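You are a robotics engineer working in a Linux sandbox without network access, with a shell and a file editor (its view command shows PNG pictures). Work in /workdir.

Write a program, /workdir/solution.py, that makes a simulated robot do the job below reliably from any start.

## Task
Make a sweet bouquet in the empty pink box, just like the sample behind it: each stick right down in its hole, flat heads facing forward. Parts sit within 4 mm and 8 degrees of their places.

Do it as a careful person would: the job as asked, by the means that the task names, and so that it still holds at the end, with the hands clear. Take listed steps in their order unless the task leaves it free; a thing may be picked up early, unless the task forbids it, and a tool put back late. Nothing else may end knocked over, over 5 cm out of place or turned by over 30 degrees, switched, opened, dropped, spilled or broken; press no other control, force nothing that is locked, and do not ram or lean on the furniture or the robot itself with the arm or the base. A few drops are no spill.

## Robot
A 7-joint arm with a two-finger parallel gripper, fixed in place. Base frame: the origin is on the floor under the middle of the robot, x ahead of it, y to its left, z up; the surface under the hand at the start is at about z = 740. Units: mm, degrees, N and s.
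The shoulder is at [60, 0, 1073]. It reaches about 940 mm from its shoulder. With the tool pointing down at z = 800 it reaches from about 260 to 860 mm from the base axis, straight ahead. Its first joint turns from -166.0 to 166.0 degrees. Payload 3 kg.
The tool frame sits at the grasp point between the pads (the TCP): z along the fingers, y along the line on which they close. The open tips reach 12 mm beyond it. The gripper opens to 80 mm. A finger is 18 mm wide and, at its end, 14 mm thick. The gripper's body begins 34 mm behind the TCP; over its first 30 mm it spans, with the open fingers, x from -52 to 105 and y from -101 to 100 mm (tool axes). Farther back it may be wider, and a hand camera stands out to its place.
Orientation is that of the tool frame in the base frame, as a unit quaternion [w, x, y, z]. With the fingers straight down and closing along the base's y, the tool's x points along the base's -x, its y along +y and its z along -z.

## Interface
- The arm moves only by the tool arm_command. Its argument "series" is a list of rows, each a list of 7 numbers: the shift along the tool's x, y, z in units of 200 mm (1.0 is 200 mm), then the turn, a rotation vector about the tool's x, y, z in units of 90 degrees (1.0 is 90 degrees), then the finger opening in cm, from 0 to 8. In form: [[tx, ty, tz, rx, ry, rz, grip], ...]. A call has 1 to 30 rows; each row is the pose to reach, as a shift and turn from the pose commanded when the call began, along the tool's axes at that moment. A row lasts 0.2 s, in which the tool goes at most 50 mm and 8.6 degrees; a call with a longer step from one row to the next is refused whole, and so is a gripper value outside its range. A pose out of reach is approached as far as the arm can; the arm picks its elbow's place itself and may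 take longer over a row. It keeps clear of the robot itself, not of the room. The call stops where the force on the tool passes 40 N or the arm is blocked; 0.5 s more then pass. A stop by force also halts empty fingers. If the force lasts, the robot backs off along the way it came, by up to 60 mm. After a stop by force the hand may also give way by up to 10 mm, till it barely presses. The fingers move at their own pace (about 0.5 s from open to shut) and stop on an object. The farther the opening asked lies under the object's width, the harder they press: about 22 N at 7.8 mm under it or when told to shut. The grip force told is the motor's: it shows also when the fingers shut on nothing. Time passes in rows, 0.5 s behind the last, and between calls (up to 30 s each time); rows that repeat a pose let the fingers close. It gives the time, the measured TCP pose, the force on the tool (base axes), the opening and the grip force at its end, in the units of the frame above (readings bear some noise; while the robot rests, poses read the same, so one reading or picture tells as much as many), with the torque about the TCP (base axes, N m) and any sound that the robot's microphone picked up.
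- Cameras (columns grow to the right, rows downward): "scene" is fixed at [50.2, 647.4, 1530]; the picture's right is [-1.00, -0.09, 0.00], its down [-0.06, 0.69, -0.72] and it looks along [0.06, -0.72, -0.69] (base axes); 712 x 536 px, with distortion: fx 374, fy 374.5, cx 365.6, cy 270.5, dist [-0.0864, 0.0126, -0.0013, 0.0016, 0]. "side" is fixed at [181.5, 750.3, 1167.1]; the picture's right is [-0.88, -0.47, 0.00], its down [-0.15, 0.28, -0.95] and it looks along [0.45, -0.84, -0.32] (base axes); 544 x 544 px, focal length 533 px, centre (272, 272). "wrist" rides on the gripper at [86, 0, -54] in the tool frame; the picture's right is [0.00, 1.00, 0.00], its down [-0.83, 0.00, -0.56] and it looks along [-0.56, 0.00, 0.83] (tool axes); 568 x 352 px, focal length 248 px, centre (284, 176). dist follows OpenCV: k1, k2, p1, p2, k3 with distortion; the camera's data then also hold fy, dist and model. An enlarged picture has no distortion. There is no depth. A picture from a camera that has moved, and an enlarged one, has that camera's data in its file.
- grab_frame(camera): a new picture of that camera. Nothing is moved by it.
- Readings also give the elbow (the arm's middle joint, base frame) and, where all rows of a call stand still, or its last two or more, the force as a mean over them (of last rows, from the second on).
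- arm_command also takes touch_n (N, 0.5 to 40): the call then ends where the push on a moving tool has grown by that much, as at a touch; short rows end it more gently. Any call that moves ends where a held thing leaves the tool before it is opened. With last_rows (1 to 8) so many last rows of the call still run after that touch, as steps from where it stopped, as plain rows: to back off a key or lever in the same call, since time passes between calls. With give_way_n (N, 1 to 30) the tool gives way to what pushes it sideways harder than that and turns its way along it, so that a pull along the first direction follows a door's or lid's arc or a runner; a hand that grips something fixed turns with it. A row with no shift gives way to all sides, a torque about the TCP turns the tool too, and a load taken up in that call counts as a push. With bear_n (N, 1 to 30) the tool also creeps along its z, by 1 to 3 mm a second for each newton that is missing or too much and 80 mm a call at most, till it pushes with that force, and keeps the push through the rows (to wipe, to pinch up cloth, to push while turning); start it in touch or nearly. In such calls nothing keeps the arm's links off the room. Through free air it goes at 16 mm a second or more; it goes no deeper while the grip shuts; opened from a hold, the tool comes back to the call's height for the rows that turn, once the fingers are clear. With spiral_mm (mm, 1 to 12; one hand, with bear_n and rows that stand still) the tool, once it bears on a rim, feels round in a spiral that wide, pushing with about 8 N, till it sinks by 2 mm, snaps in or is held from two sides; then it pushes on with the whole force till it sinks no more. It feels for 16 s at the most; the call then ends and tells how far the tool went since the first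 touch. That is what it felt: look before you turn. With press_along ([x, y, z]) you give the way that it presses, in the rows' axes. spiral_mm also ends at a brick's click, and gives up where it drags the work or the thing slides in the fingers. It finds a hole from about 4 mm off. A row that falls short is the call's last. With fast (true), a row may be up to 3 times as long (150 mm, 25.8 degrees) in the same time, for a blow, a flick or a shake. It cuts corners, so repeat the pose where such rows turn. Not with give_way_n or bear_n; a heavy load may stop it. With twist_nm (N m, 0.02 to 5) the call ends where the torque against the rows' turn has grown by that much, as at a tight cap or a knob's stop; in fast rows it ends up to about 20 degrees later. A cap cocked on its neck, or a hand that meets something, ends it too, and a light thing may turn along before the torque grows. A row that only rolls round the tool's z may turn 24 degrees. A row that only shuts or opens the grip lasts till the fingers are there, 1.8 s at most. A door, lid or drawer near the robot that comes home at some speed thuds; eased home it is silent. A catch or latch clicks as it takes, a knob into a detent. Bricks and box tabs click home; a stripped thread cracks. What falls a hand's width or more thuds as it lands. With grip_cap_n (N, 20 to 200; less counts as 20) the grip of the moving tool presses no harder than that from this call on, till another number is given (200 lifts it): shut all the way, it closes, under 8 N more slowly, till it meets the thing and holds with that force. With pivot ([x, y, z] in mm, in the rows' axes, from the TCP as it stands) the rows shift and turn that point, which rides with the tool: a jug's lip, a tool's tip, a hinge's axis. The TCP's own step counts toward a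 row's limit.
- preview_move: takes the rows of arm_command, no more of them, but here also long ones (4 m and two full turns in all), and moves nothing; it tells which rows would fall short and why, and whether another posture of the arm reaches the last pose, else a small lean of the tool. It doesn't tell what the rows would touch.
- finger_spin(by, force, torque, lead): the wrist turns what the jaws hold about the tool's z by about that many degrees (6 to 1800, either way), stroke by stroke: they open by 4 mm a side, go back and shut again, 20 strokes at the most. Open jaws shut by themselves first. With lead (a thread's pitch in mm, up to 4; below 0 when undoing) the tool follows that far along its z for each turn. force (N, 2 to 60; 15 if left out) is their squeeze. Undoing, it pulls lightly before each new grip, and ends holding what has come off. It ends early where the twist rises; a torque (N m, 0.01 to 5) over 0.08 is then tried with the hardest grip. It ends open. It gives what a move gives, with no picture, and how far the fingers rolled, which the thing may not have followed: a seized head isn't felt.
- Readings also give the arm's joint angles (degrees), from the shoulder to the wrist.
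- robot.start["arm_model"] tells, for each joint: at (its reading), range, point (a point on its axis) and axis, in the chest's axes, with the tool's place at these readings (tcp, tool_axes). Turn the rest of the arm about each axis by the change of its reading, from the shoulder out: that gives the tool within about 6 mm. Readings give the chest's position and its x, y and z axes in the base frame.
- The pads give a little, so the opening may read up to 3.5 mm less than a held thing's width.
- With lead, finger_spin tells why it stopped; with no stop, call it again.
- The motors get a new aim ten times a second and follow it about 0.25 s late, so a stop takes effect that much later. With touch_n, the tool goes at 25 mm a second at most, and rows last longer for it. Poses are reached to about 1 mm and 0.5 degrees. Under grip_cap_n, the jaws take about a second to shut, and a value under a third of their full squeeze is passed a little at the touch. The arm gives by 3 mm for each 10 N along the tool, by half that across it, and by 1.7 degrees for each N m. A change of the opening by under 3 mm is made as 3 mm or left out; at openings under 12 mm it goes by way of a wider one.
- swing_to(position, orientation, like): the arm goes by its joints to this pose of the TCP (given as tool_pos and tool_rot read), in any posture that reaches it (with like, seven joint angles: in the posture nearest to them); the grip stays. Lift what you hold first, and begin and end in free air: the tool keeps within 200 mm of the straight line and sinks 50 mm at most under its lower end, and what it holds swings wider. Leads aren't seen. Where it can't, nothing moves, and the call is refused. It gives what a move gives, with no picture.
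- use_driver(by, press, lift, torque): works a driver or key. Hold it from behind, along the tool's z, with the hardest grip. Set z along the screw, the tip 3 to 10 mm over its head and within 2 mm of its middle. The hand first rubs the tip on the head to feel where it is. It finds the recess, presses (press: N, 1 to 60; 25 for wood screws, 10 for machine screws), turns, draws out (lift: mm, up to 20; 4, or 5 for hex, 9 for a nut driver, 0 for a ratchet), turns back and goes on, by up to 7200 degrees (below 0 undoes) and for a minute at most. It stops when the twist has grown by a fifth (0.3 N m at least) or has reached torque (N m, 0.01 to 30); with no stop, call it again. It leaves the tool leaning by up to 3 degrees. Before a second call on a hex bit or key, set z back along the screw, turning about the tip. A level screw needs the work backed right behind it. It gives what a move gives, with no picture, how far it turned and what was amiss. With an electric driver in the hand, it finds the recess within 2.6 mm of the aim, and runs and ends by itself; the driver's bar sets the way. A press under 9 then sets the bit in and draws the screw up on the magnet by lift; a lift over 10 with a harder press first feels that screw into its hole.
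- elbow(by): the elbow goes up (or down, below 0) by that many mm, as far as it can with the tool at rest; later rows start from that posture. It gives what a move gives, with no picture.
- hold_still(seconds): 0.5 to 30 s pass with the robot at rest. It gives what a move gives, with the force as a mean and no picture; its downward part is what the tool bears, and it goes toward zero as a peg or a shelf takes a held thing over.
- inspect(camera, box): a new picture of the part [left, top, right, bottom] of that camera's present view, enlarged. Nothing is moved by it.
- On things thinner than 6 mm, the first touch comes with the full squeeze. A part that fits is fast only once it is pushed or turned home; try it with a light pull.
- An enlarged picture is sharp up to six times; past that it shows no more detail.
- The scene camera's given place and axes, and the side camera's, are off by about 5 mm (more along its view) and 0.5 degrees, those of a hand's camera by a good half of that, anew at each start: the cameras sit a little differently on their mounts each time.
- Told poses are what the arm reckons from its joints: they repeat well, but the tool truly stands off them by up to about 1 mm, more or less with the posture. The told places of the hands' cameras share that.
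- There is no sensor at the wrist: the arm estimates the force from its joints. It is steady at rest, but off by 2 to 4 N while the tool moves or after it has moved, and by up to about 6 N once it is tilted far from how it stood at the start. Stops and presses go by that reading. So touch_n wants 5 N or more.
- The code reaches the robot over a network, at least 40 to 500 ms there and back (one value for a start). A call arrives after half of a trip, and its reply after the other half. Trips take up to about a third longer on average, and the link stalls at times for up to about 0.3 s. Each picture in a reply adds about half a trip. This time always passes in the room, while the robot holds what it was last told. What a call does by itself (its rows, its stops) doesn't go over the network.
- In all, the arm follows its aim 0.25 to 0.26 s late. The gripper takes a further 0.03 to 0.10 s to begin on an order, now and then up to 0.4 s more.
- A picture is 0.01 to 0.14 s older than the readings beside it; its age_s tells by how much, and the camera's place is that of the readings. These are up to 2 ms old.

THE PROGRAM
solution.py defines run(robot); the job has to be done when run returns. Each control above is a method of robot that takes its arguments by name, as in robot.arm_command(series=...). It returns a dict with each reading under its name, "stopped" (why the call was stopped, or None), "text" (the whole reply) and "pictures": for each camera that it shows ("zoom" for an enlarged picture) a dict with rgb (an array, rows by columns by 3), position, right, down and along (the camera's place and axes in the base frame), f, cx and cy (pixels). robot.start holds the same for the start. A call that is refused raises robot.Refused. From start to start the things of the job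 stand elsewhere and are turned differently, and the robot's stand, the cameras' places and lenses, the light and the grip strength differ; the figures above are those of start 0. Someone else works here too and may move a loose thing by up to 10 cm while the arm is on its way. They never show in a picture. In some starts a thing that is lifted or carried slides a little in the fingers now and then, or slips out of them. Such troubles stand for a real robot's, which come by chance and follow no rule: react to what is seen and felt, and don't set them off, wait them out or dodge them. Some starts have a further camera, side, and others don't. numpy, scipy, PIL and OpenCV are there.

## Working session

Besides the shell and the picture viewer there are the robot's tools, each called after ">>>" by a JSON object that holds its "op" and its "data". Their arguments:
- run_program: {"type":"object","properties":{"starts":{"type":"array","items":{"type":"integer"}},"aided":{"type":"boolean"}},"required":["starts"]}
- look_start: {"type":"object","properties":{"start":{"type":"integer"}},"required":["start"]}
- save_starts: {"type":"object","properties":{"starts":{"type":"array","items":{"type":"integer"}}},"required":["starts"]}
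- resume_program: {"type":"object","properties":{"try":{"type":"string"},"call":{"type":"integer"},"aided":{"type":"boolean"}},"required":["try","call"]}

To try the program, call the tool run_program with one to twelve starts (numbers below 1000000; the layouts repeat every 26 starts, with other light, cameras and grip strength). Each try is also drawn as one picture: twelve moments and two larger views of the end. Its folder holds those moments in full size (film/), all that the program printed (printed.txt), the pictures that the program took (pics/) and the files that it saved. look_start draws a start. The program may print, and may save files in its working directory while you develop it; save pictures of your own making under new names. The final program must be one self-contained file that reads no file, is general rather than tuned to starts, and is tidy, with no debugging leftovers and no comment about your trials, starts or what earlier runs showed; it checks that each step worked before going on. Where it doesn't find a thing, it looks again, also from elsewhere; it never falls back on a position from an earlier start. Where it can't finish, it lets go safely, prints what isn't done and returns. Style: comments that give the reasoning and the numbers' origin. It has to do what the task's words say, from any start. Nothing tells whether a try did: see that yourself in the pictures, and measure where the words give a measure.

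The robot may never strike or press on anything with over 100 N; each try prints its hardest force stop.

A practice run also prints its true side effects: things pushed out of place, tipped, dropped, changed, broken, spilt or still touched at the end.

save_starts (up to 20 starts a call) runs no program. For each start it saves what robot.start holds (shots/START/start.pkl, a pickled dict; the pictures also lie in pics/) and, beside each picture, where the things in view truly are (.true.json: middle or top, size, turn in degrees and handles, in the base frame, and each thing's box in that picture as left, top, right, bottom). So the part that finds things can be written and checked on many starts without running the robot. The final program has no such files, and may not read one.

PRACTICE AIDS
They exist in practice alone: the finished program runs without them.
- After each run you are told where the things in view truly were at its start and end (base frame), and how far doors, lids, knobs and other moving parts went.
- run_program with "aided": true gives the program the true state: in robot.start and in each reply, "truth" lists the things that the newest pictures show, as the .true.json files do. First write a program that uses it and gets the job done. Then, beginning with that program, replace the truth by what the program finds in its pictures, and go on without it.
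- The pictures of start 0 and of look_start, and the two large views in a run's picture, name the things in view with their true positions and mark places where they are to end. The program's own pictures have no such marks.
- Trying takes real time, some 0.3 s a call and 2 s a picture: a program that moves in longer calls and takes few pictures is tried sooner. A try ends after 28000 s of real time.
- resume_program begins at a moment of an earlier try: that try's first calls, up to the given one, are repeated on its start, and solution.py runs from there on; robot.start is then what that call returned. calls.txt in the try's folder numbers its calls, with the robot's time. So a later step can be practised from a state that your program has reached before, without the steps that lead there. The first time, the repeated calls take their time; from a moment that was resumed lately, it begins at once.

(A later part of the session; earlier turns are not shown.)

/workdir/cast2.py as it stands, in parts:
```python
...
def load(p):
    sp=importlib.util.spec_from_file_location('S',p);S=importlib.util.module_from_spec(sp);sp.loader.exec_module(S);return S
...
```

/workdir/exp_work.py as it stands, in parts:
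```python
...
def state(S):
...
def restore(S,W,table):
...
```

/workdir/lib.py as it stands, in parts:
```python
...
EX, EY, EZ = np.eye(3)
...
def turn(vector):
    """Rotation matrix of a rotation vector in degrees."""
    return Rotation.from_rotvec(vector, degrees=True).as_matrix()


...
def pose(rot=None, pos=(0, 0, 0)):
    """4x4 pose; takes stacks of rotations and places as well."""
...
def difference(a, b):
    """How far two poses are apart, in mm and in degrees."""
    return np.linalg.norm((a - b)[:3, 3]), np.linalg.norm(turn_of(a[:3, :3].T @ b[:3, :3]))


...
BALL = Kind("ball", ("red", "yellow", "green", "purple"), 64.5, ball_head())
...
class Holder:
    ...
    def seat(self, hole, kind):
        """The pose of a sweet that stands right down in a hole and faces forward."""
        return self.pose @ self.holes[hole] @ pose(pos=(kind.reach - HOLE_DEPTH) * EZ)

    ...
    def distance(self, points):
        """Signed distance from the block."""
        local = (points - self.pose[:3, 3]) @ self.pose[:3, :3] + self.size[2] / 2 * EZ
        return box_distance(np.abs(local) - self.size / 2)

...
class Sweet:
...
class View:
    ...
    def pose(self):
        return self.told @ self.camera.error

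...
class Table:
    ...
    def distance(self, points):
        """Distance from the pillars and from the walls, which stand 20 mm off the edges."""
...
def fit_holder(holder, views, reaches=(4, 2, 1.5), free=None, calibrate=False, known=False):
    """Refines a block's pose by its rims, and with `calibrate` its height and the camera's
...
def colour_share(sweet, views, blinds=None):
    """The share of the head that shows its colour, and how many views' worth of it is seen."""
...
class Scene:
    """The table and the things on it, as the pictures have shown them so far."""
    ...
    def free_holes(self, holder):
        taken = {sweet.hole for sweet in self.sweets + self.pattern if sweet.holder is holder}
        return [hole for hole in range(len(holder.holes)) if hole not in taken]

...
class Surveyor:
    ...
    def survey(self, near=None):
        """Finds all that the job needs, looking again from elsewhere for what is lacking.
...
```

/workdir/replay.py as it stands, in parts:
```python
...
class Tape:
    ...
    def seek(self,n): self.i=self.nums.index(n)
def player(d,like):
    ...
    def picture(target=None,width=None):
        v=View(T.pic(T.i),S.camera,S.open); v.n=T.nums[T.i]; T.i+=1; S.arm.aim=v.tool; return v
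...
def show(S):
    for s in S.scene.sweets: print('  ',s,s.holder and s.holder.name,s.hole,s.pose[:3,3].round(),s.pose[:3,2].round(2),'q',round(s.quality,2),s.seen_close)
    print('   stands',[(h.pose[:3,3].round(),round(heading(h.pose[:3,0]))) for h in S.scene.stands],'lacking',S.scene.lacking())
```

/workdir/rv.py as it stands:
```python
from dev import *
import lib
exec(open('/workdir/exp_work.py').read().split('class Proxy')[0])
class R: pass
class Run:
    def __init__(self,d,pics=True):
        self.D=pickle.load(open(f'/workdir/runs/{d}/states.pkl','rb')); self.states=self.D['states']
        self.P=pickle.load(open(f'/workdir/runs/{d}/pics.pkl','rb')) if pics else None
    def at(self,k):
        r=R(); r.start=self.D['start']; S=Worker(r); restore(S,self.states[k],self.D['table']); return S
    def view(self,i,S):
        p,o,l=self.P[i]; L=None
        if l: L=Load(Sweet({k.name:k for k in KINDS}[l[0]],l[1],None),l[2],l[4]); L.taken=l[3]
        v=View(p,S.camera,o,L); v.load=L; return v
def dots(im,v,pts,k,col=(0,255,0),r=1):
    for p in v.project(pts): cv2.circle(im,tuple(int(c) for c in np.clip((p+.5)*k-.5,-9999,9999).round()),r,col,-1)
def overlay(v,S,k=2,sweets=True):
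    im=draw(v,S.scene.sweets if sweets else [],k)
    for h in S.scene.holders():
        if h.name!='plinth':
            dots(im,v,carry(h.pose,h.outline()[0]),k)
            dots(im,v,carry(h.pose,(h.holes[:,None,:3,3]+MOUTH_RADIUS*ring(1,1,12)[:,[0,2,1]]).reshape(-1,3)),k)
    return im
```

View /workdir/v/m.png

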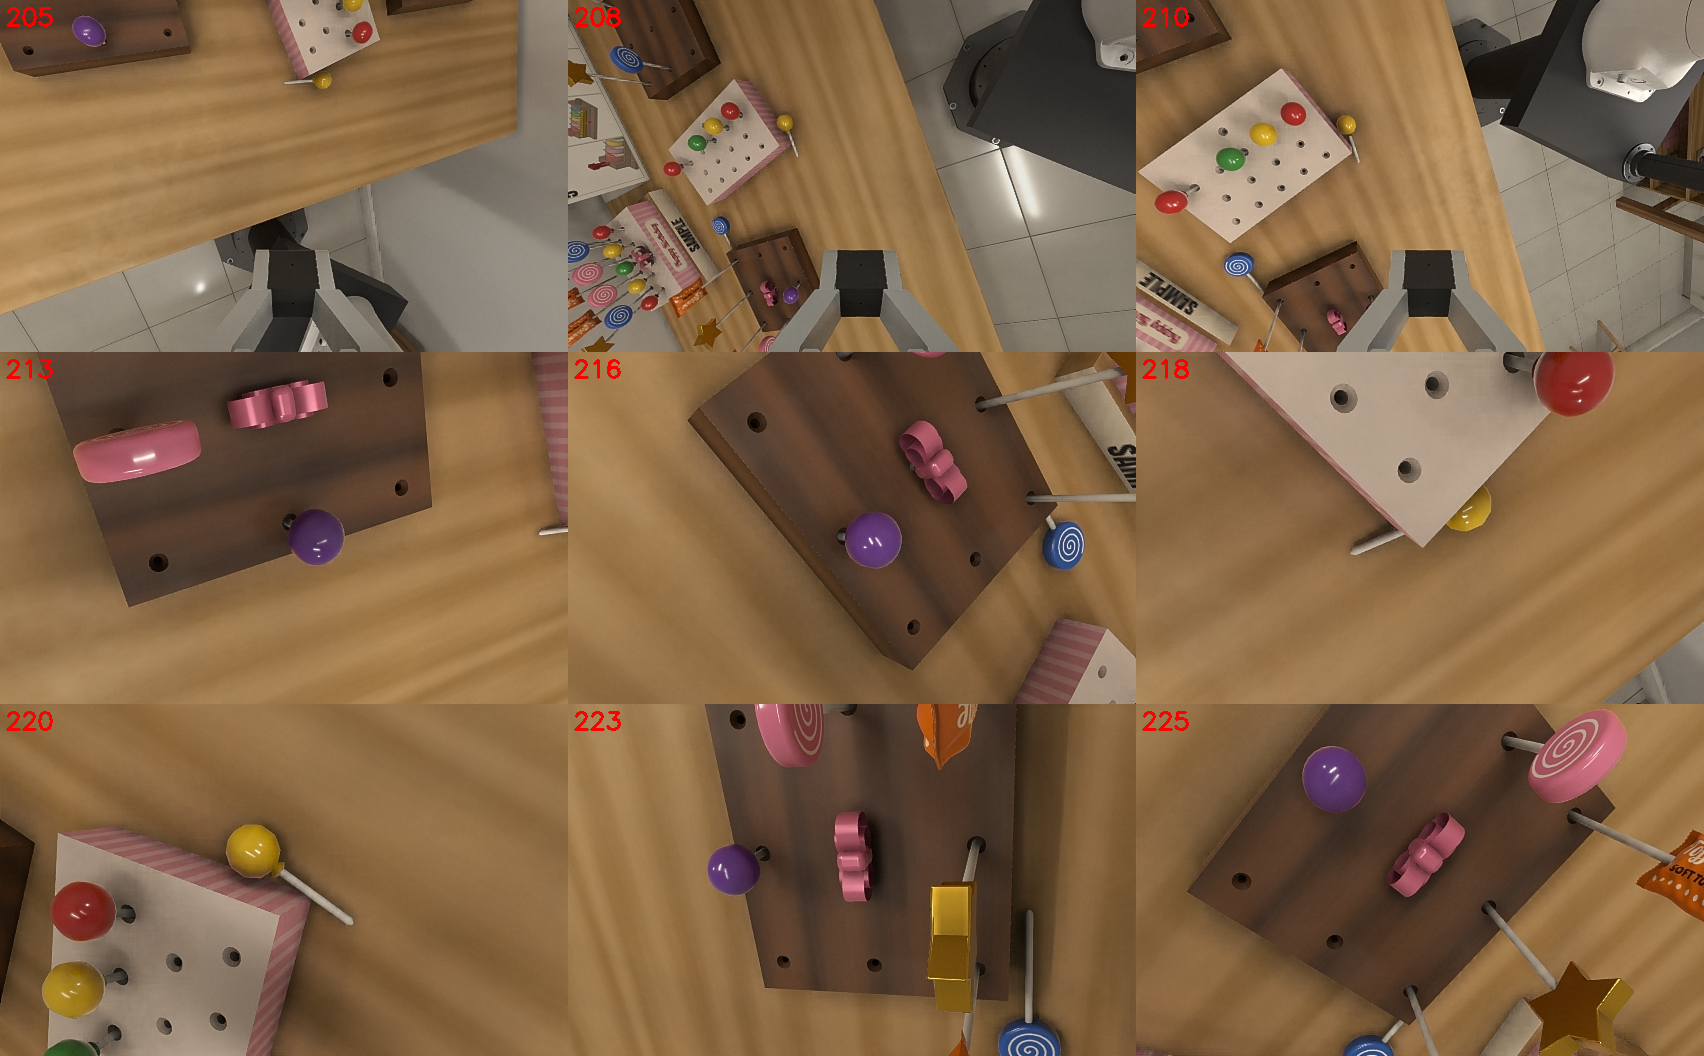

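```bash
cd /workdir && cat > r251b.py <<'E'
from replay import *
S=player('082_start251','078_start225'); W,tb=pickle.load(open('v/r251.pkl','rb')); restore(S,W,tb); sc=S.scene
balls=[s for s in sc.sweets if s.kind is BALL and s.colour!='purple']
for s in balls: sc.sweets.remove(s)
S.tape.seek(210); S.open=0; v=S.picture()
for p in sc.pattern:
    if p.kind is BALL:
        s=Sweet(BALL,p.colour,sc.box.seat(p.hole,BALL),sc.box,p.hole)
        if colour_share(s,[v])[0]>.3: sc.sweets.append(s)
S.tape.seek(205); S.stop=258
lr=S.look_round
def look_round(target,distance,width,count,first=0,slant=30):
    if width is None: return [S.picture() for _ in range(3)]
    return lr(target,distance,width,count,first,slant)
S.look_round=look_round
fs=Scene.find_sweets
def f2(self,views): fs(self,views); print('find_sweets',len(views)); show(S)
Scene.find_sweets=f2
rh=Scene.refit_holder
def r2(self,h,views,*a,**k):
    b=h.pose; r=rh(self,h,views,*a,**k); print('refit',h.name,b[:3,3].round(),r); return r
Scene.refit_holder=r2
S.survey(np.array([450,330,760.])); show(S); print(S.tape.nums[S.tape.i])
pickle.dump((state(S),S.scene.table.__dict__),open('v/r251b.pkl','wb'))
E
time python3 r251b.py; cat src/e_find.py
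```

```text
refit box [537. 408. 786.] True
refit stand [355. 634. 777.] True
refit stand [732. 264. 777.] None
find_sweets 3
   purple ball stand 7 [310. 591. 811.] [-0. -0.  1.] q 0.96 False
   gold star stand 1 [399. 673. 887.] [ 0. -0.  1.] q 0.8 False
   orange toffee stand 0 [448. 621. 887.] [-0. -0.  1.] q 0.8 False
   orange toffee stand 2 [348. 727. 887.] [ 0. -0.  1.] q 0.75 False
   pink swirl stand 5 [304. 686. 847.] [ 0. -0.  1.] q 0.7 False
   pink bow stand 4 [355. 634. 793.] [ 0. -0.  1.] q 0.67 False
   gold star stand 2 [724. 356. 887.] [ 0. -0.  1.] q 0.74 False
   blue swirl stand 5 [679. 315. 847.] [-0. -0.  1.] q 0.71 False
   orange toffee stand 0 [826. 253. 887.] [-0. -0.  1.] q 0.65 False
   pink swirl stand 3 [785. 213. 847.] [0. 0. 1.] q 0.63 False
   blue swirl None None [526. 593. 747.] [ 0.7 -0.7 -0. ] q 0.73 True
   red ball box 1 [504. 327. 818.] [-0.2 -0.2  1. ] q 0.0 False
   green ball box 3 [551. 401. 820.] [0. 0. 1.] q 0.0 False
   red ball box 5 [596. 472. 819.] [0.1 0.2 1. ] q 0.0 False
   yellow ball box 2 [527. 362. 819.] [-0.1 -0.1  1. ] q 0.0 False
   yellow ball None None [444. 324. 754.] [ 0.6 -0.8  0.2] q 0.63 False
   stands [(array([355., 635., 777.]), 134), (array([732., 264., 777.]), 135)] lacking []
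   miss 213 [431. 341. 751.] 250
   miss 213 [431. 341. 751.] 250
   purple ball stand 7 [310. 591. 811.] [-0. -0.  1.] q 0.96 False
   gold star stand 1 [399. 673. 887.] [ 0. -0.  1.] q 0.8 False
   orange toffee stand 0 [448. 621. 887.] [-0. -0.  1.] q 0.8 False
   orange toffee stand 2 [348. 727. 887.] [ 0. -0.  1.] q 0.75 False
   pink swirl stand 5 [304. 686. 847.] [ 0. -0.  1.] q 0.7 False
   pink bow stand 4 [355. 634. 793.] [ 0. -0.  1.] q 0.67 False
   gold star stand 2 [724. 356. 887.] [ 0. -0.  1.] q 0.74 False
   blue swirl stand 5 [679. 315. 847.] [-0. -0.  1.] q 0.71 False
   orange toffee stand 0 [826. 253. 887.] [-0. -0.  1.] q 0.65 False
   pink swirl stand 3 [785. 213. 847.] [0. 0. 1.] q 0.63 False
   blue swirl None None [526. 593. 747.] [ 0.7 -0.7 -0. ] q 0.73 True
   red ball box 1 [504. 327. 818.] [-0.2 -0.2  1. ] q 0.0 False
   green ball box 3 [551. 401. 820.] [0. 0. 1.] q 0.0 False
   red ball box 5 [596. 472. 819.] [0.1 0.2 1. ] q 0.0 False
   yellow ball box 2 [527. 362. 819.] [-0.1 -0.1  1. ] q 0.0 False
   yellow ball None None [444. 324. 754.] [ 0.6 -0.8  0.2] q 0.63 True
   stands [(array([355., 635., 777.]), 134), (array([732., 264., 777.]), 135)] lacking []
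213

# ---------------------------------------------------------------- finding the table and the blocks

class Table:
    """The table top as far as it has been seen. A wall may stand at any edge but the one
    toward the robot, and whatever else hides the wood for good counts as a pillar of the
    instruction card's height and lean, as that is the only tall thing about."""

    STEP, HALF = 5.0, 1300.0
    PILLAR_HEIGHT = 310.0
    PILLAR_LEAN = np.tan(np.radians(26))    # the card leans back by 30 degrees

    def __init__(self, views, z):
        self.z = z
        self.cells = level_grid((0, 0), self.HALF, self.STEP, z)
        self.hits, self.seen = plan_view(views, ["wood"], self.cells)
        wood = cv2.morphologyEx((self.hits > 0.6 * self.seen).astype(np.uint8), cv2.MORPH_OPEN, disc(4))
        self.found = wood.sum() * self.STEP ** 2 > 300 ** 2
        if not self.found:
            return
        parts, count = ndimage.label(cv2.dilate(wood, disc(12)))
        wood &= parts == np.argmax(ndimage.sum(wood, parts, range(count + 1)))
        # the true rim of the wood, not that of the pictures, lines up with the table's axes
        rim = (cv2.dilate(wood, disc(1)) > wood) & (cv2.erode(np.uint8(self.seen > 0), disc(6)) > 0)
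        rim = self.cells[rim] + np.random.default_rng(0).uniform(-2.5, 2.5, (rim.sum(), 3))

        def sharpness(yaw):
            along = rim @ turn(yaw * EZ)[:, :2] + 2 * self.HALF
            return sum((np.bincount((column / 6).astype(int)) ** 2).sum() for column in along.T)

        self.axes = turn(max(np.arange(0, 90, 0.5), key=sharpness) * EZ)
        along = self.cells[wood > 0] @ self.axes[:, :2]
        self.edges, self.walls = [], []
        for axis, side in itertools.product((0, 1), (-1, 1)):
            # the outermost 100 cells are left out: a strip of 500 by 5 mm
            edge = (side * self.axes[:, axis], np.sort(side * along[:, axis])[-100] + self.STEP)
            self.edges.append(edge)
            if edge[1] > 0:
                self.walls.append(edge)
        self.set_pillars([], [])

    def inside(self, points):
        """Distance from the nearest edge, below zero off the table."""
        return np.min([offset - points @ normal for normal, offset in self.edges], 0)

    def set_pillars(self, holders, sweets):
        """Patches under 60 mm across are sweets or their shadows, and are known better, as
        the blocks are. Wood that is not joined to the rest is a picture on the card."""
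        free = cv2.morphologyEx(np.uint8(self.hits > 0.2 * self.seen + 0.3), cv2.MORPH_OPEN, disc(2))
        for holder in holders:
            free |= holder.distance(self.cells + (holder.pose[2, 3] - self.z) * EZ) < 20
        for sweet in sweets:
            free |= np.linalg.norm((self.cells - sweet.pose[:3, 3])[..., :2], axis=-1) < sweet.kind.half.max()
        parts, count = ndimage.label(free)
        covered = (parts != np.argmax(ndimage.sum(free, parts, range(count + 1)))) & (self.inside(self.cells) > -25)
        self.pillars = cv2.morphologyEx(covered.astype(np.uint8), cv2.MORPH_OPEN, disc(6))
        self.to_pillar = self.STEP * (ndimage.distance_transform_edt(1 - self.pillars)
                                      - ndimage.distance_transform_edt(self.pillars))

    def pillar_distance(self, points):
        index = (points[..., 1::-1].reshape(-1, 2).T + self.HALF) / self.STEP
        return ndimage.map_coordinates(self.to_pillar, index, order=1, mode="nearest").reshape(points.shape[:-1])

    def distance(self, points):
        """Distance from the pillars and from the walls, which stand 20 mm off the edges."""
        height = points[..., 2] - self.z
        to_robot = min(self.edges, key=lambda edge: edge[1])[0]
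        level = self.pillar_distance(points + (self.PILLAR_LEAN * height)[..., None] * to_robot)
        nearest = box_distance(np.stack([level / np.hypot(1, self.PILLAR_LEAN), height - self.PILLAR_HEIGHT], -1))
        for normal, offset in self.walls:
            nearest = np.minimum(nearest, offset + 10 - points @ normal)
        return nearest


def search_holder(holder, views, top):
    """Likely poses of a block, the best first: its top shows its shade, the band round it
    does not. Sweets may hide either, so they count for neither."""
    step, band = 3.0, 5
    cells = level_grid(np.mean([view.tool[:2, 3] for view in views], 0), 810, step, top)
    hits, seen = plan_view(views, [holder.shade], cells)
    seen = seen - plan_view(views, COLOURS, cells)[0]
    evidence = ((2 * hits - seen) / np.maximum(seen, 1)).astype(np.float32)
    inner = tuple(int(n) // 2 * 2 + 1 for n in holder.size[:2] / step)
    outer = tuple(n + 2 * band for n in inner)
    middle = (len(cells) - 1) / 2
    best, best_yaw = np.full(evidence.shape, -9.0), np.zeros(evidence.shape)
    for yaw in range(0, 180, 3):
        warp = cv2.getRotationMatrix2D((middle, middle), yaw, 1)
        upright = cv2.warpAffine(evidence, warp, evidence.shape)
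        within, around = (cv2.boxFilter(upright, -1, size, normalize=False) for size in (inner, outer))
        score = within / np.prod(inner) - (around - within) / (np.prod(outer) - np.prod(inner))
        score = cv2.warpAffine(score, warp, evidence.shape, flags=cv2.INTER_LINEAR | cv2.WARP_INVERSE_MAP)
        best_yaw[score > best] = yaw
        best = np.maximum(best, score)
    found = []
    while best.max() > 0.8 and len(found) < 5:      # a clean block scores 2
        at = np.unravel_index(best.argmax(), best.shape)
        found.append(pose(turn(best_yaw[at] * EZ), cells[at]))
        best[np.linalg.norm(cells - cells[at], axis=-1) < 110] = -9
    return found


def hole_contrast(holder, place, views):
    """For each hole, how much darker it looks than the top round it (log of the ratio)."""
    mouths = carry(place, holder.holes[:, :3, 3])[:, None]
    circle = ring(1, 1, 12)[:, [0, 2, 1]]
    total, count = np.zeros(len(mouths)), np.zeros(len(mouths))
    for view in views:
        inner, outer = (view.project(mouths + radius * circle) for radius in (3, 9))
        shown = view.shows(outer).all(1)
        light = view.tone[..., 2]
        total += shown * (np.median(view.sample(light, outer), 1) - view.sample(light, inner).mean(1))
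        count += shown
    return total / np.maximum(count, 1)


def snap_to_holes(holder, place, views, reach=21):
    """The pose near `place`, or turned half round, at which the holes look darkest."""
    shifts = lattice(span(-reach, reach, 1.5), span(-reach, reach, 1.5), [0])
    starts = place @ pose(turn(np.r_[-6:7:2, 174:187:2][:, None] * EZ))
    mouths = carry(starts, holder.holes[:, :3, 3])[:, None] + shifts[:, None]
    score = np.zeros(mouths.shape[:2])
    for view in views:
        if view.frames(place[:3, 3]):
            scale, light = view.scale(place[:3, 3]), view.tone[..., 2]
            spot = cv2.GaussianBlur(light, (0, 0), 7 * scale) - cv2.GaussianBlur(light, (0, 0), 2.5 * scale)
            spot *= widened(view.hidden | view.any_of(COLOURS), 6 * scale) == 0
            score += view.sample(np.clip(spot, 0, 0.15), view.project(mouths)).mean(-1)
    start, shift = np.unravel_index(score.argmax(), score.shape)
    return shifted(starts[start], shifts[shift])


def slope(profiles):
    return ndimage.gaussian_filter1d(profiles, 1.5, axis=1, order=1, mode="nearest")


def peaks(scores, offsets):
    """The place of each row's highest value, between the samples, and that value."""
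    best = scores[:, 1:-1].argmax(1) + 1
    a, b, c = (scores[np.arange(len(scores)), best + k] for k in (-1, 0, 1))
    between = np.clip(0.25 * (c - a) / np.maximum(2 * b - a - c, 1e-9), -0.5, 0.5)
    return offsets[best] + between, np.where((b >= a) & (b >= c), b, 0)


def normals_of(view, points, tangents, outward):
    """Normals in the picture of a line through the points, on the side of `outward`."""
    pixels = view.project(points)
    normals = unit((view.project(points + tangents) - pixels)[:, ::-1] * [1, -1])
    return normals * np.sign((normals * (view.project(points + outward) - pixels)).sum(1, keepdims=True))


def holder_edges(holder, view, reach, holes):
    """Finds the rims of the top and of the holes within `reach` mm of where they are
    expected. Gives the model's points, the pixels found, the rims' normals there and which
    belong to holes. Then, for the rims that face along the block's x and along its y, which
    of the points found are theirs and how many are in view."""
    points, outward = holder.outline()
    if holder.shade == "dark":      # a dark top has no rim to see against its own dark side
        away = (outward * (carry(inverse(holder.pose), view.eye) - points)).sum(1) < 0
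        points, outward = points[away], outward[away]
    spokes = np.tile(ring(1, 1, 20)[:, [0, 2, 1]], (len(holes), 1))
    is_hole = np.arange(len(points) + len(spokes)) >= len(points)
    points = np.r_[points, np.repeat(holder.holes[holes, :3, 3], 20, 0) + MOUTH_RADIUS * spokes]
    faces = np.abs(np.r_[outward, spokes][:, :2]) > 0.9
    outward = np.r_[outward, spokes] @ holder.pose[:3, :3].T
    places = carry(holder.pose, points)
    pixels, normals = view.project(places), normals_of(view, places, np.cross(outward, EZ), outward)
    scale = min(view.scale(holder.pose[:3, 3]), 10)
    # blue tells white from wood best, and green the two woods
    light, offsets = view.across(view.rgb[..., 2 if holder.shade == "white" else 1], pixels, normals,
                                 reach * scale + 1)
    rise = slope(light) / (light.mean(1, keepdims=True) + 8)
    rise[~is_hole] *= -1 if holder.shade == "white" else 1
    rise[is_hole] *= np.abs(offsets) < 1.8 * scale + 0.5        # not as far as the bore
    shift, strength = peaks(rise, offsets)
    sweets = view.any_of(COLOURS) > (holder.shade == "white") * view.mask("pink")     # pink stripes
    clear = view.across(1.0 - (sweets | view.hidden), pixels, normals, offsets[-1] + 1)[0].min(1) > 0.5
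    good = clear & (strength > 0.012)
    found = points[good], (pixels + shift[:, None] * normals)[good], normals[good], is_hole[good]
    return found, faces[good], faces[clear].sum(0)


def fit_holder(holder, views, reaches=(4, 2, 1.5), free=None, calibrate=False, known=False):
    """Refines a block's pose by its rims, and with `calibrate` its height and the camera's
    mount too. Gives the share of the rims in view that then lie within 0.6 mm, or within
    2.5 mm as long as the mount is only told; None if too little is in view to tell. It is the
    share of the worse direction, since a block that has slid still fits along the slide. One
    that is `known` stays where it was as far as the views leave that open."""
    camera, share = views[0].camera, 0.0
    tolerance = 0.6 if calibrate or camera.calibrated else 2.5
    for reach in reaches:
        holes = [] if reach > 4 else range(len(holder.holes)) if free is None else free
        found, faces, counts = zip(*[holder_edges(holder, view, reach, list(holes)) for view in views])
        faces, counts = np.vstack(faces), sum(counts)
        if len(faces) < 25:
            return 0.0 if counts.sum() > 70 else None

        def moved(x):
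            place = holder.pose @ pose(turn(x[2] * EZ), (x[0], x[1], x[5] if calibrate else 0))
            return place, camera.error @ pose(turn(x[9:]), x[6:9]) if calibrate else camera.error

        def misses(x):
            """x[3] and x[4] take up what blur adds to the top and to the holes all round."""
            place, error = moved(x)
            return np.concatenate([
                (((view.project(carry(place, points), view.told @ error) - pixels) * normals).sum(1)
                 + np.where(is_hole, x[4], x[3])) / view.scale(place[:3, 3])
                for view, (points, pixels, normals, is_hole) in zip(views, found)])

        weights = np.array([0.01, 0.01, 0.01, 1, 1, 0.1, 0.02, 0.02, 0.02, 0.1, 0.1, 0.1])[:12 if calibrate else 5]
        if known:
            weights[:3] = 0.3, 0.3, 1
        fit = least_squares(lambda x: np.r_[misses(x), weights * x], 0 * weights, loss="cauchy", f_scale=reach / 5)
        share = ((faces[np.abs(misses(fit.x)) < tolerance].sum(0) + 3) / (counts + 3)).min()
        holder.pose, camera.error = moved(fit.x)
    return share
real	0m5.809s
user	0m5.961s
sys	0m0.151s
```

```bash
cd /workdir && python3 - <<'E'
s=open('r251b.py').read()
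s=s.replace("b=h.pose; r=rh(self,h,views,*a,**k);","b=h.pose; print('share',fit_holder(h,views,*a,self.free_holes(h),**k)); h.pose=b; r=rh(self,h,views,*a,**k)\n    if len(views)==3 and h.name=='stand' and r: r=False\n    pass;")
open('r251b.py','w').write(s)
E
time python3 r251b.py
```

```text
share 0.857707509881423
refit box [537. 408. 786.] True
share 0.7142857142857143
refit stand [355. 634. 777.] False
share None
refit stand [732. 264. 777.] None
find_sweets 3
   gold star stand 2 [724. 356. 887.] [ 0. -0.  1.] q 0.74 False
   blue swirl stand 5 [679. 315. 847.] [-0. -0.  1.] q 0.71 False
   orange toffee stand 0 [826. 253. 887.] [-0. -0.  1.] q 0.65 False
   pink swirl stand 3 [785. 213. 847.] [0. 0. 1.] q 0.63 False
   blue swirl None None [526. 593. 747.] [ 0.7 -0.7 -0. ] q 0.73 True
   red ball box 1 [504. 327. 818.] [-0.2 -0.2  1. ] q 0.0 False
   green ball box 3 [551. 401. 820.] [0. 0. 1.] q 0.0 False
   red ball box 5 [596. 472. 819.] [0.1 0.2 1. ] q 0.0 False
   yellow ball box 2 [527. 362. 819.] [-0.1 -0.1  1. ] q 0.0 False
   purple ball None None [309. 591. 813.] [-0.1 -0.4  0.9] q 0.98 False
   yellow ball None None [444. 324. 754.] [ 0.6 -0.8  0.2] q 0.63 False
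   pink bow None None [355. 635. 792.] [-0.6  0.2 -0.8] q 0.36 False
   stands [(array([732., 264., 777.]), 135)] lacking ['orange toffee', 'gold star', 'pink swirl']
find_sweets 9
   gold star stand 2 [724. 356. 887.] [ 0. -0.  1.] q 0.74 False
   blue swirl stand 5 [678. 314. 847.] [-0. -0.  1.] q 0.71 False
   orange toffee stand 0 [826. 253. 887.] [-0. -0.  1.] q 0.65 False
   pink swirl stand 3 [785. 213. 847.] [0. 0. 1.] q 0.63 False
   blue swirl None None [527. 593. 747.] [ 0.7 -0.7 -0. ] q 0.73 True
   red ball box 1 [504. 328. 818.] [-0.2 -0.2  1. ] q 0.0 False
   green ball box 3 [551. 401. 820.] [0. 0. 1.] q 0.0 False
   red ball box 5 [596. 472. 819.] [0.1 0.2 1. ] q 0.0 False
   yellow ball box 2 [527. 362. 819.] [-0.1 -0.1  1. ] q 0.0 False
   purple ball None None [310. 591. 811.] [-0.1 -0.4  0.9] q 0.69 True
   yellow ball None None [444. 324. 754.] [ 0.6 -0.8  0.2] q 0.66 True
   pink swirl None None [304. 685. 848.] [-0. -0.  1.] q 0.66 False
   gold star None None [400. 674. 886.] [ 0. -0.  1.] q 0.63 False
   orange toffee None None [350. 730. 878.] [-0.2 -0.3  0.9] q 0.49 False
   stands [(array([732., 264., 777.]), 135)] lacking ['orange toffee', 'pink bow']
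   tour [228, 230, 232, 234, 237, 239, 241, 244, 246, 248, 250, 252, 254, 256]
share 0.8188464662875711
refit box [537. 408. 786.] True
share 0.7987616099071208
refit stand [732. 264. 777.] True
find_sweets 23
   gold star stand 2 [724. 355. 887.] [ 0. -0.  1.] q 0.74 False
   blue swirl stand 5 [679. 314. 847.] [-0. -0.  1.] q 0.71 False
   orange toffee stand 0 [826. 252. 887.] [-0. -0.  1.] q 0.65 False
   pink swirl stand 3 [785. 212. 847.] [0. 0. 1.] q 0.63 False
   blue swirl None None [527. 593. 747.] [ 0.7 -0.7 -0. ] q 0.73 True
   red ball box 1 [504. 327. 818.] [-0.2 -0.2  1. ] q 0.0 False
   green ball box 3 [551. 401. 821.] [0. 0. 1.] q 0.0 False
   red ball box 5 [596. 472. 818.] [0.1 0.2 1. ] q 0.0 False
   yellow ball box 2 [527. 362. 820.] [-0.1 -0.1  1. ] q 0.0 False
   yellow ball None None [444. 324. 754.] [ 0.6 -0.8  0.2] q 0.66 True
   pink swirl None None [304. 685. 848.] [-0. -0.  1.] q 0.66 False
   gold star None None [400. 674. 887.] [ 0. -0.  1.] q 0.63 False
   orange toffee None None [350. 730. 878.] [-0.1 -0.3  0.9] q 0.49 False
   purple ball stand 7 [310. 591. 811.] [-0. -0.  1.] q 0.95 False
   orange toffee stand 0 [448. 622. 887.] [-0. -0.  1.] q 0.79 False
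   pink bow stand 4 [355. 635. 793.] [0. 0. 1.] q 0.75 False
   stands [(array([732., 263., 777.]), 135), (array([355., 634., 777.]), 134)] lacking []
   gold star stand 2 [724. 355. 887.] [ 0. -0.  1.] q 0.74 False
   blue swirl stand 5 [679. 314. 847.] [-0. -0.  1.] q 0.71 False
   orange toffee stand 0 [826. 252. 887.] [-0. -0.  1.] q 0.65 False
   pink swirl stand 3 [785. 212. 847.] [0. 0. 1.] q 0.63 False
   blue swirl None None [527. 593. 747.] [ 0.7 -0.7 -0. ] q 0.73 True
   red ball box 1 [504. 327. 818.] [-0.2 -0.2  1. ] q 0.0 False
   green ball box 3 [551. 401. 821.] [0. 0. 1.] q 0.0 False
   red ball box 5 [596. 472. 818.] [0.1 0.2 1. ] q 0.0 False
   yellow ball box 2 [527. 362. 820.] [-0.1 -0.1  1. ] q 0.0 False
   yellow ball None None [444. 324. 754.] [ 0.6 -0.8  0.2] q 0.66 True
   purple ball stand 7 [310. 591. 811.] [-0. -0.  1.] q 0.95 False
   orange toffee stand 0 [448. 622. 887.] [-0. -0.  1.] q 0.79 False
   pink bow stand 4 [355. 635. 793.] [0. 0. 1.] q 0.75 False
   pink swirl stand 5 [304. 686. 847.] [ 0. -0.  1.] q 0.86 True
   gold star stand 1 [401. 674. 887.] [ 0. -0.  1.] q 0.66 True
   orange toffee None None [349. 727. 887.] [-0. -0.  1.] q 0.84 True
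   stands [(array([732., 263., 777.]), 135), (array([355., 634., 777.]), 134)] lacking []
273
real	1m31.361s
user	1m30.898s
sys	0m0.438s
```

```bash
cd /workdir && cat > r251c.py <<'E'
from replay import *
S=player('082_start251','078_start225'); W,tb=pickle.load(open('v/r251.pkl','rb')); restore(S,W,tb); sc=S.scene
for s in [s for s in sc.sweets if s.kind is BALL and s.colour!='purple']: sc.sweets.remove(s)
h=sc.stands[0]; b=h.pose
S.tape.seek(194); S.open=40; v=S.picture(); print(fit_holder(h,[v],(4,2,1.5),sc.free_holes(h),known=True),(h.pose-b)[:2,3],difference(h.pose,b)); b2=h.pose
for op in (0,25):
  S.tape.seek(205); S.open=op; V=[S.picture() for _ in range(3)]
  rng=np.random.default_rng(0)
  for k in range(12):
    p=b2 if k==0 else b@pose(turn(rng.normal(0,.3)*EZ),rng.normal(0,.8,3)*(1,1,0)); out=[]
    for R_ in ((6,3,1.5),(4,2,1.5),(2,1.5)):
        h.pose=p; s=fit_holder(h,V,R_,sc.free_holes(h),known=True); out.append((s and round(s,2),(h.pose-b)[:2,3].round(1).tolist()))
    print((p-b)[:2,3].round(1),out)
E
time python3 r251c.py
```

```text
None [0. 0.] (np.float64(0.0), np.float64(0.0))
[0. 0.] [(np.float64(0.71), [0.1, 0.1]), (np.float64(0.7), [0.1, 0.1]), (np.float64(0.73), [0.1, 0.1])]
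[-0.3 -0.4] [(np.float64(0.72), [0.1, 0.2]), (np.float64(0.68), [0.1, 0.1]), (np.float64(0.68), [0.1, 0.1])]
[-1.  -0.5] [(np.float64(0.78), [0.0, -0.0]), (np.float64(0.7), [0.1, 0.1]), (np.float64(0.68), [0.1, 0.1])]
[ 1.1 -0.4] [(np.float64(0.73), [0.1, 0.1]), (np.float64(0.68), [0.1, 0.1]), (np.float64(0.7), [0.1, 0.1])]
[0.8 0.6] [(np.float64(0.67), [0.1, 0.3]), (np.float64(0.68), [0.1, 0.1]), (np.float64(0.7), [0.1, 0.1])]
[-0.1 -0.4] [(np.float64(0.76), [0.1, 0.1]), (np.float64(0.68), [0.1, 0.1]), (np.float64(0.68), [0.1, 0.2])]
[-0.4  1.2] [(np.float64(0.73), [0.1, 0.2]), (np.float64(0.73), [0.1, 0.1]), (np.float64(0.71), [0.1, 0.0])]
[0.4 0.5] [(np.float64(0.7), [0.4, -0.0]), (np.float64(0.72), [0.1, 0.1]), (np.float64(0.7), [0.1, 0.1])]
[0.5 0.7] [(np.float64(0.67), [0.1, 0.3]), (np.float64(0.68), [0.1, 0.1]), (np.float64(0.68), [0.1, 0.1])]
[-0.4  0.2] [(np.float64(0.68), [0.1, 0.2]), (np.float64(0.68), [0.1, 0.1]), (np.float64(0.71), [0.1, 0.2])]
[-0.4 -0.5] [(np.float64(0.78), [-0.0, -0.0]), (np.float64(0.68), [0.1, 0.1]), (np.float64(0.68), [0.1, 0.1])]
[-1.6  0.1] [(np.float64(0.78), [0.0, -0.0]), (np.float64(0.73), [0.1, 0.1]), (np.float64(0.71), [0.1, 0.0])]
[0. 0.] [(np.float64(0.59), [0.0, -0.2]), (np.float64(0.57), [0.0, -0.2]), (np.float64(0.6), [0.1, -0.2])]
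[-0.3 -0.4] [(np.float64(0.6), [0.0, -0.2]), (np.float64(0.59), [0.0, -0.2]), (np.float64(0.57), [0.1, -0.2])]
[-1.  -0.5] [(np.float64(0.57), [0.0, 0.1]), (np.float64(0.59), [0.0, -0.2]), (np.float64(0.57), [0.1, -0.2])]
[ 1.1 -0.4] [(np.float64(0.62), [0.0, -0.2]), (np.float64(0.57), [0.1, -0.2]), (np.float64(0.59), [0.1, -0.2])]
[0.8 0.6] [(np.float64(0.63), [0.1, 0.2]), (np.float64(0.57), [0.0, -0.2]), (np.float64(0.57), [0.1, 0.1])]
[-0.1 -0.4] [(np.float64(0.58), [0.1, -0.2]), (np.float64(0.61), [0.0, 0.1]), (np.float64(0.59), [0.0, -0.2])]
[-0.4  1.2] [(np.float64(0.55), [0.1, 0.1]), (np.float64(0.57), [0.0, -0.2]), (np.float64(0.6), [0.1, -0.2])]
[0.4 0.5] [(np.float64(0.6), [0.0, 0.1]), (np.float64(0.61), [0.0, 0.1]), (np.float64(0.59), [0.0, 0.1])]
[0.5 0.7] [(np.float64(0.58), [0.1, 0.2]), (np.float64(0.57), [0.0, -0.2]), (np.float64(0.59), [0.0, 0.1])]
[-0.4  0.2] [(np.float64(0.55), [0.0, 0.1]), (np.float64(0.59), [0.0, -0.2]), (np.float64(0.6), [0.1, 0.2])]
[-0.4 -0.5] [(np.float64(0.59), [0.0, -0.2]), (np.float64(0.59), [0.0, -0.2]), (np.float64(0.59), [0.0, 0.1])]
[-1.6  0.1] [(np.float64(0.57), [0.1, 0.2]), (np.float64(0.6), [0.1, 0.2]), (np.float64(0.57), [0.1, -0.2])]
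real	0m3.692s
user	0m3.741s
sys	0m0.118s
```

```bash
cd /workdir && cat > r251c.py <<'E'
from replay import *
S=player('082_start251','078_start225'); W,tb=pickle.load(open('v/r251.pkl','rb')); restore(S,W,tb); sc=S.scene
h=sc.stands[0]; b=h.pose
def near(tag):
    keep=h.pose
    for op in (-1,0,1):
        S.tape.seek(205); S.open=op; V=[S.picture() for _ in range(3)]
        print('     near',op,fit_holder(h,V,(6,3,1.5),[3,6,8],known=True),(h.pose-b)[:2,3].round(1)); h.pose=keep
for n in (81,125,130,148,152,162,171,183,188,194):
    S.tape.seek(n); S.open=40; v=S.picture()
    if h.distance(v.tool[:3,3])<130:
        print(n,v.tool[:3,3].round(),fit_holder(h,[v],(4,2,1.5),[3,6],known=True),(h.pose-b)[:2,3],difference(h.pose,b)); near(n)
E
time python3 r251c.py; sed -n 185,212p runs/082_start251/calls.txt
```

```text
81 [363. 540. 877.] 0.9354838709677419 [0.4 0.1] (np.float64(0.4401990663823558), np.float64(0.0012759731343192657))
     near -1 0.6976744186046512 [0.1 0.2]
     near 0 0.7209302325581395 [0.1 0.2]
     near 1 0.7209302325581395 [0.1 0.2]
130 [250. 628. 873.] 0.8636363636363636 [0.7 0.1] (np.float64(0.727029834166715), np.float64(0.05954970353745291))
     near -1 0.11764705882352941 [ 3.5 -2. ]
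     near 0 0.12 [ 3.6 -2. ]
     near 1 0.12 [ 3.6 -2. ]
185 521.8 s inspect
186 529.1 s arm_command
187 529.6 s inspect
188 533.5 s arm_command
189 533.9 s inspect
190 567.1 s arm_command
191 567.6 s grab_frame
192 571.1 s arm_command
193 571.6 s grab_frame
194 574.5 s arm_command
195 574.9 s grab_frame
196 577.5 s arm_command
197 578.0 s grab_frame
198 585.3 s arm_command
199 587.4 s arm_command
200 587.8 s grab_frame
201 591.3 s arm_command
202 591.8 s grab_frame
203 595.3 s arm_command
204 595.7 s grab_frame
205 598.4 s arm_command
206 598.9 s grab_frame
207 601.7 s arm_command
208 602.1 s grab_frame
209 605.6 s arm_command
210 606.0 s grab_frame
211 608.8 s arm_command
212 609.2 s grab_frame
real	0m1.882s
user	0m1.982s
sys	0m0.077s
```

```bash
cd /workdir; grep -n "class Planner" -A75 src/i_plan.py; grep -n "def next_move" -A60 src/i_plan.py
```

```text
367:class Planner:
368-    """Chooses the next move. The box is filled row by row from its lowest sweets to its
369-    tallest, so that the hand always passes over what is in it already."""
370-
371-    def __init__(self, arm, scene):
372-        self.arm, self.scene = arm, scene
373-        self.failed = []            # tool poses at which a grip has failed
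374-        self.detours = Counter()    # by sort, loose and standing ones apart: moves that did not end in the box
375-        self.rightings = Counter()  # by hole: how often its sweet was set right
376-        self.emptied = Counter()    # by hole: how often its sweet had to make way
377-        self.cleared = []           # where a sweet was for which a lane was cleared, and that lane
378-
379-    def spent(self, sweet):
380-        return self.detours[str(sweet), bool(sweet.holder)]
381-
382-    def note(self, move):
383-        """Counts a move as it begins. Detours get dearer with their number, so none goes on for ever."""
384-        sweet = move.sweet
385-        self.detours[str(sweet), bool(sweet.holder)] += isinstance(move, Drag) or move.spot.holder is not self.scene.box
386-        self.emptied[sweet.hole] += sweet.holder is self.scene.box
387-
388-    def shunned(self, tools):
389-        """The cost of coming near where the hand has failed before."""
390-        marks = carry(tools, 40 * np.eye(3))
391-        return sum(4 * (np.abs(marks - carry(tool, 40 * np.eye(3))).max((1, 2)) < 20) for tool in self.failed)
392-
393-    def picks(self, sweet, obstacles):
394-        """The grips by which a sweet can be taken from where it is, and its way out."""
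395-        if self.arm.load:
396-            return Grips([inverse(self.arm.load.grip)], [self.arm.load.width], [0.0]), None
397-        found, out = grips_of(sweet.kind)[:0], way_out(sweet, obstacles)
398-        for choices in (plain_choices, tight_choices):
399-            if out is not None and (choices is plain_choices or not sweet.holder and found.costs.min(initial=99) > DETOUR):
400-                grips = grips_of(sweet.kind, choices)
401-                grips = grips.best(rate_grips(obstacles, grips, sweet.pose, out) + self.shunned(sweet.pose @ grips.holds), 120)
402-                found = (found + grips).best(0, 120)
403-        return found, out
404-
405-    def seats(self, sweet, holder, holes, obstacles):
406-        """In the box a flat head faces forward, with either face; elsewhere it may turn freely."""
407-        kind = sweet.kind
408-        spins = range(0, 360, 180 if holder is self.scene.box and kind is not BALL else 30)
409-        above = kind.body[kind.body[:, 2] > HOLE_DEPTH + 5 - kind.reach]
410-        holes = [hole for hole in holes if (hole in self.scene.free_holes(holder) or (holder, hole) == (sweet.holder, sweet.hole))
411-                 and obstacles.to_balls(carry(holder.pose @ holder.holes[hole], np.outer(span(0, 30, 3), EZ))).min() > MOUTH_RADIUS]
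412-        spots = [Spot(holder.seat(hole, kind) @ pose(turn(spin * EZ)), holder, hole) for hole in holes for spin in spins]
413-        return [spot for spot in spots if (obstacles.to_all(
414-            carry(spot.pose, above[:, :3]) + np.array([0, 0.5, 1])[:, None, None] * spot.out) - above[:, 3]).min() > 0]
415-
416-    def goals(self, sweet, holes, obstacles):
417-        return self.seats(sweet, self.scene.box, [hole for hole in holes if str(self.scene.wanted(hole)) == str(sweet)], obstacles)
418-
419-    def stand_spots(self, sweet, goals, obstacles):
420-        """Holes of the stands in which a sweet can be taken anew, by a grip that suits a goal.
421-        One that is only put aside has no goal yet, and any plain grip will do; but it should stay
422-        the hand's half width away from the loose sweets that are still to be taken, and out of
423-        the lanes that were cleared for others."""
424-        spots = [spot for block in self.scene.stands for spot in self.seats(sweet, block, self.scene.free_holes(block), obstacles)]
425-        grips = usual_grips(sweet.kind, 60)
426-        grips = grips.best(np.min([rate_grips(obstacles, grips, goal.pose, goal.out) for goal in goals] or [0], 0),
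427-                           30 if sweet.kind is BALL else 8)
428-        costs = costs_at(spots, grips, obstacles)
429-        if not goals:
430-            loose = [other for other in self.scene.kit() if not other.holder and other is not sweet]
431-            lanes = [lane for place, lane in self.cleared
432-                     if any(difference(place, other.pose)[0] < 10 for other in self.scene.kit() if other is not sweet)]
433-            crowds = [sum(np.linalg.norm((spot.pose - other.pose)[:2, 3]) < 130 for other in loose)
434-                      + 4 * any(lane.blocked_by(sweet.kind, spot.pose) for lane in lanes) for spot in spots]
435-            costs = np.minimum(costs, DETOUR) + DETOUR / 2 * np.array(crowds)
436-        return priced(spots, costs + DETOUR * (1 + self.spent(sweet) / 2))
437-
438-    def open_table(self, kind, rots, obstacles):
439-        """Poses of a sweet, turned in these ways, on open parts of the table near the box. A ball
440-        rolls round its stick's tip, so it is best left twice its length from the edge, and 500 mm
441-        out, where the hand can lean to every side."""
442-        table = self.scene.table
652:    def next_move(self):
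653-        """The move to make now, or None if there is nothing more that can be done."""
654-        def needed(holes):
655-            sorts = {str(self.scene.wanted(hole)) for hole in holes}
656-            return sorted((sweet for sweet in self.scene.kit() if str(sweet) in sorts), key=lambda sweet: bool(sweet.holder))
657-
658-        for sweet in self.scene.sweets:
659-            if sweet.fault > 1 and self.scene.placed(sweet) and self.rightings[sweet.hole] < 3 and not self.arm.load:
660-                move = self.righting(sweet)
661-                if move:
662-                    return move
663-        rows = self.rows()
664-        if not rows:
665-            return None
666-        now = rows[0] + [0] * (rows[-1] == [0])
667-        if self.arm.load:
668-            return self.route([self.arm.load.sweet], now, aside=True)
669-        urgent = [sweet for sweet in needed(sum(rows, [])) if not sweet.holder and self.urgent(sweet, rows)]
670-        move = urgent and self.advance(urgent, now, aside=True)
671-        move = move or rows[0] != now and self.route(needed([0]), [0], only_easy=True)
672-        for row in rows:
673-            move = move or self.advance(needed(row), row)
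674-        return move or None
```

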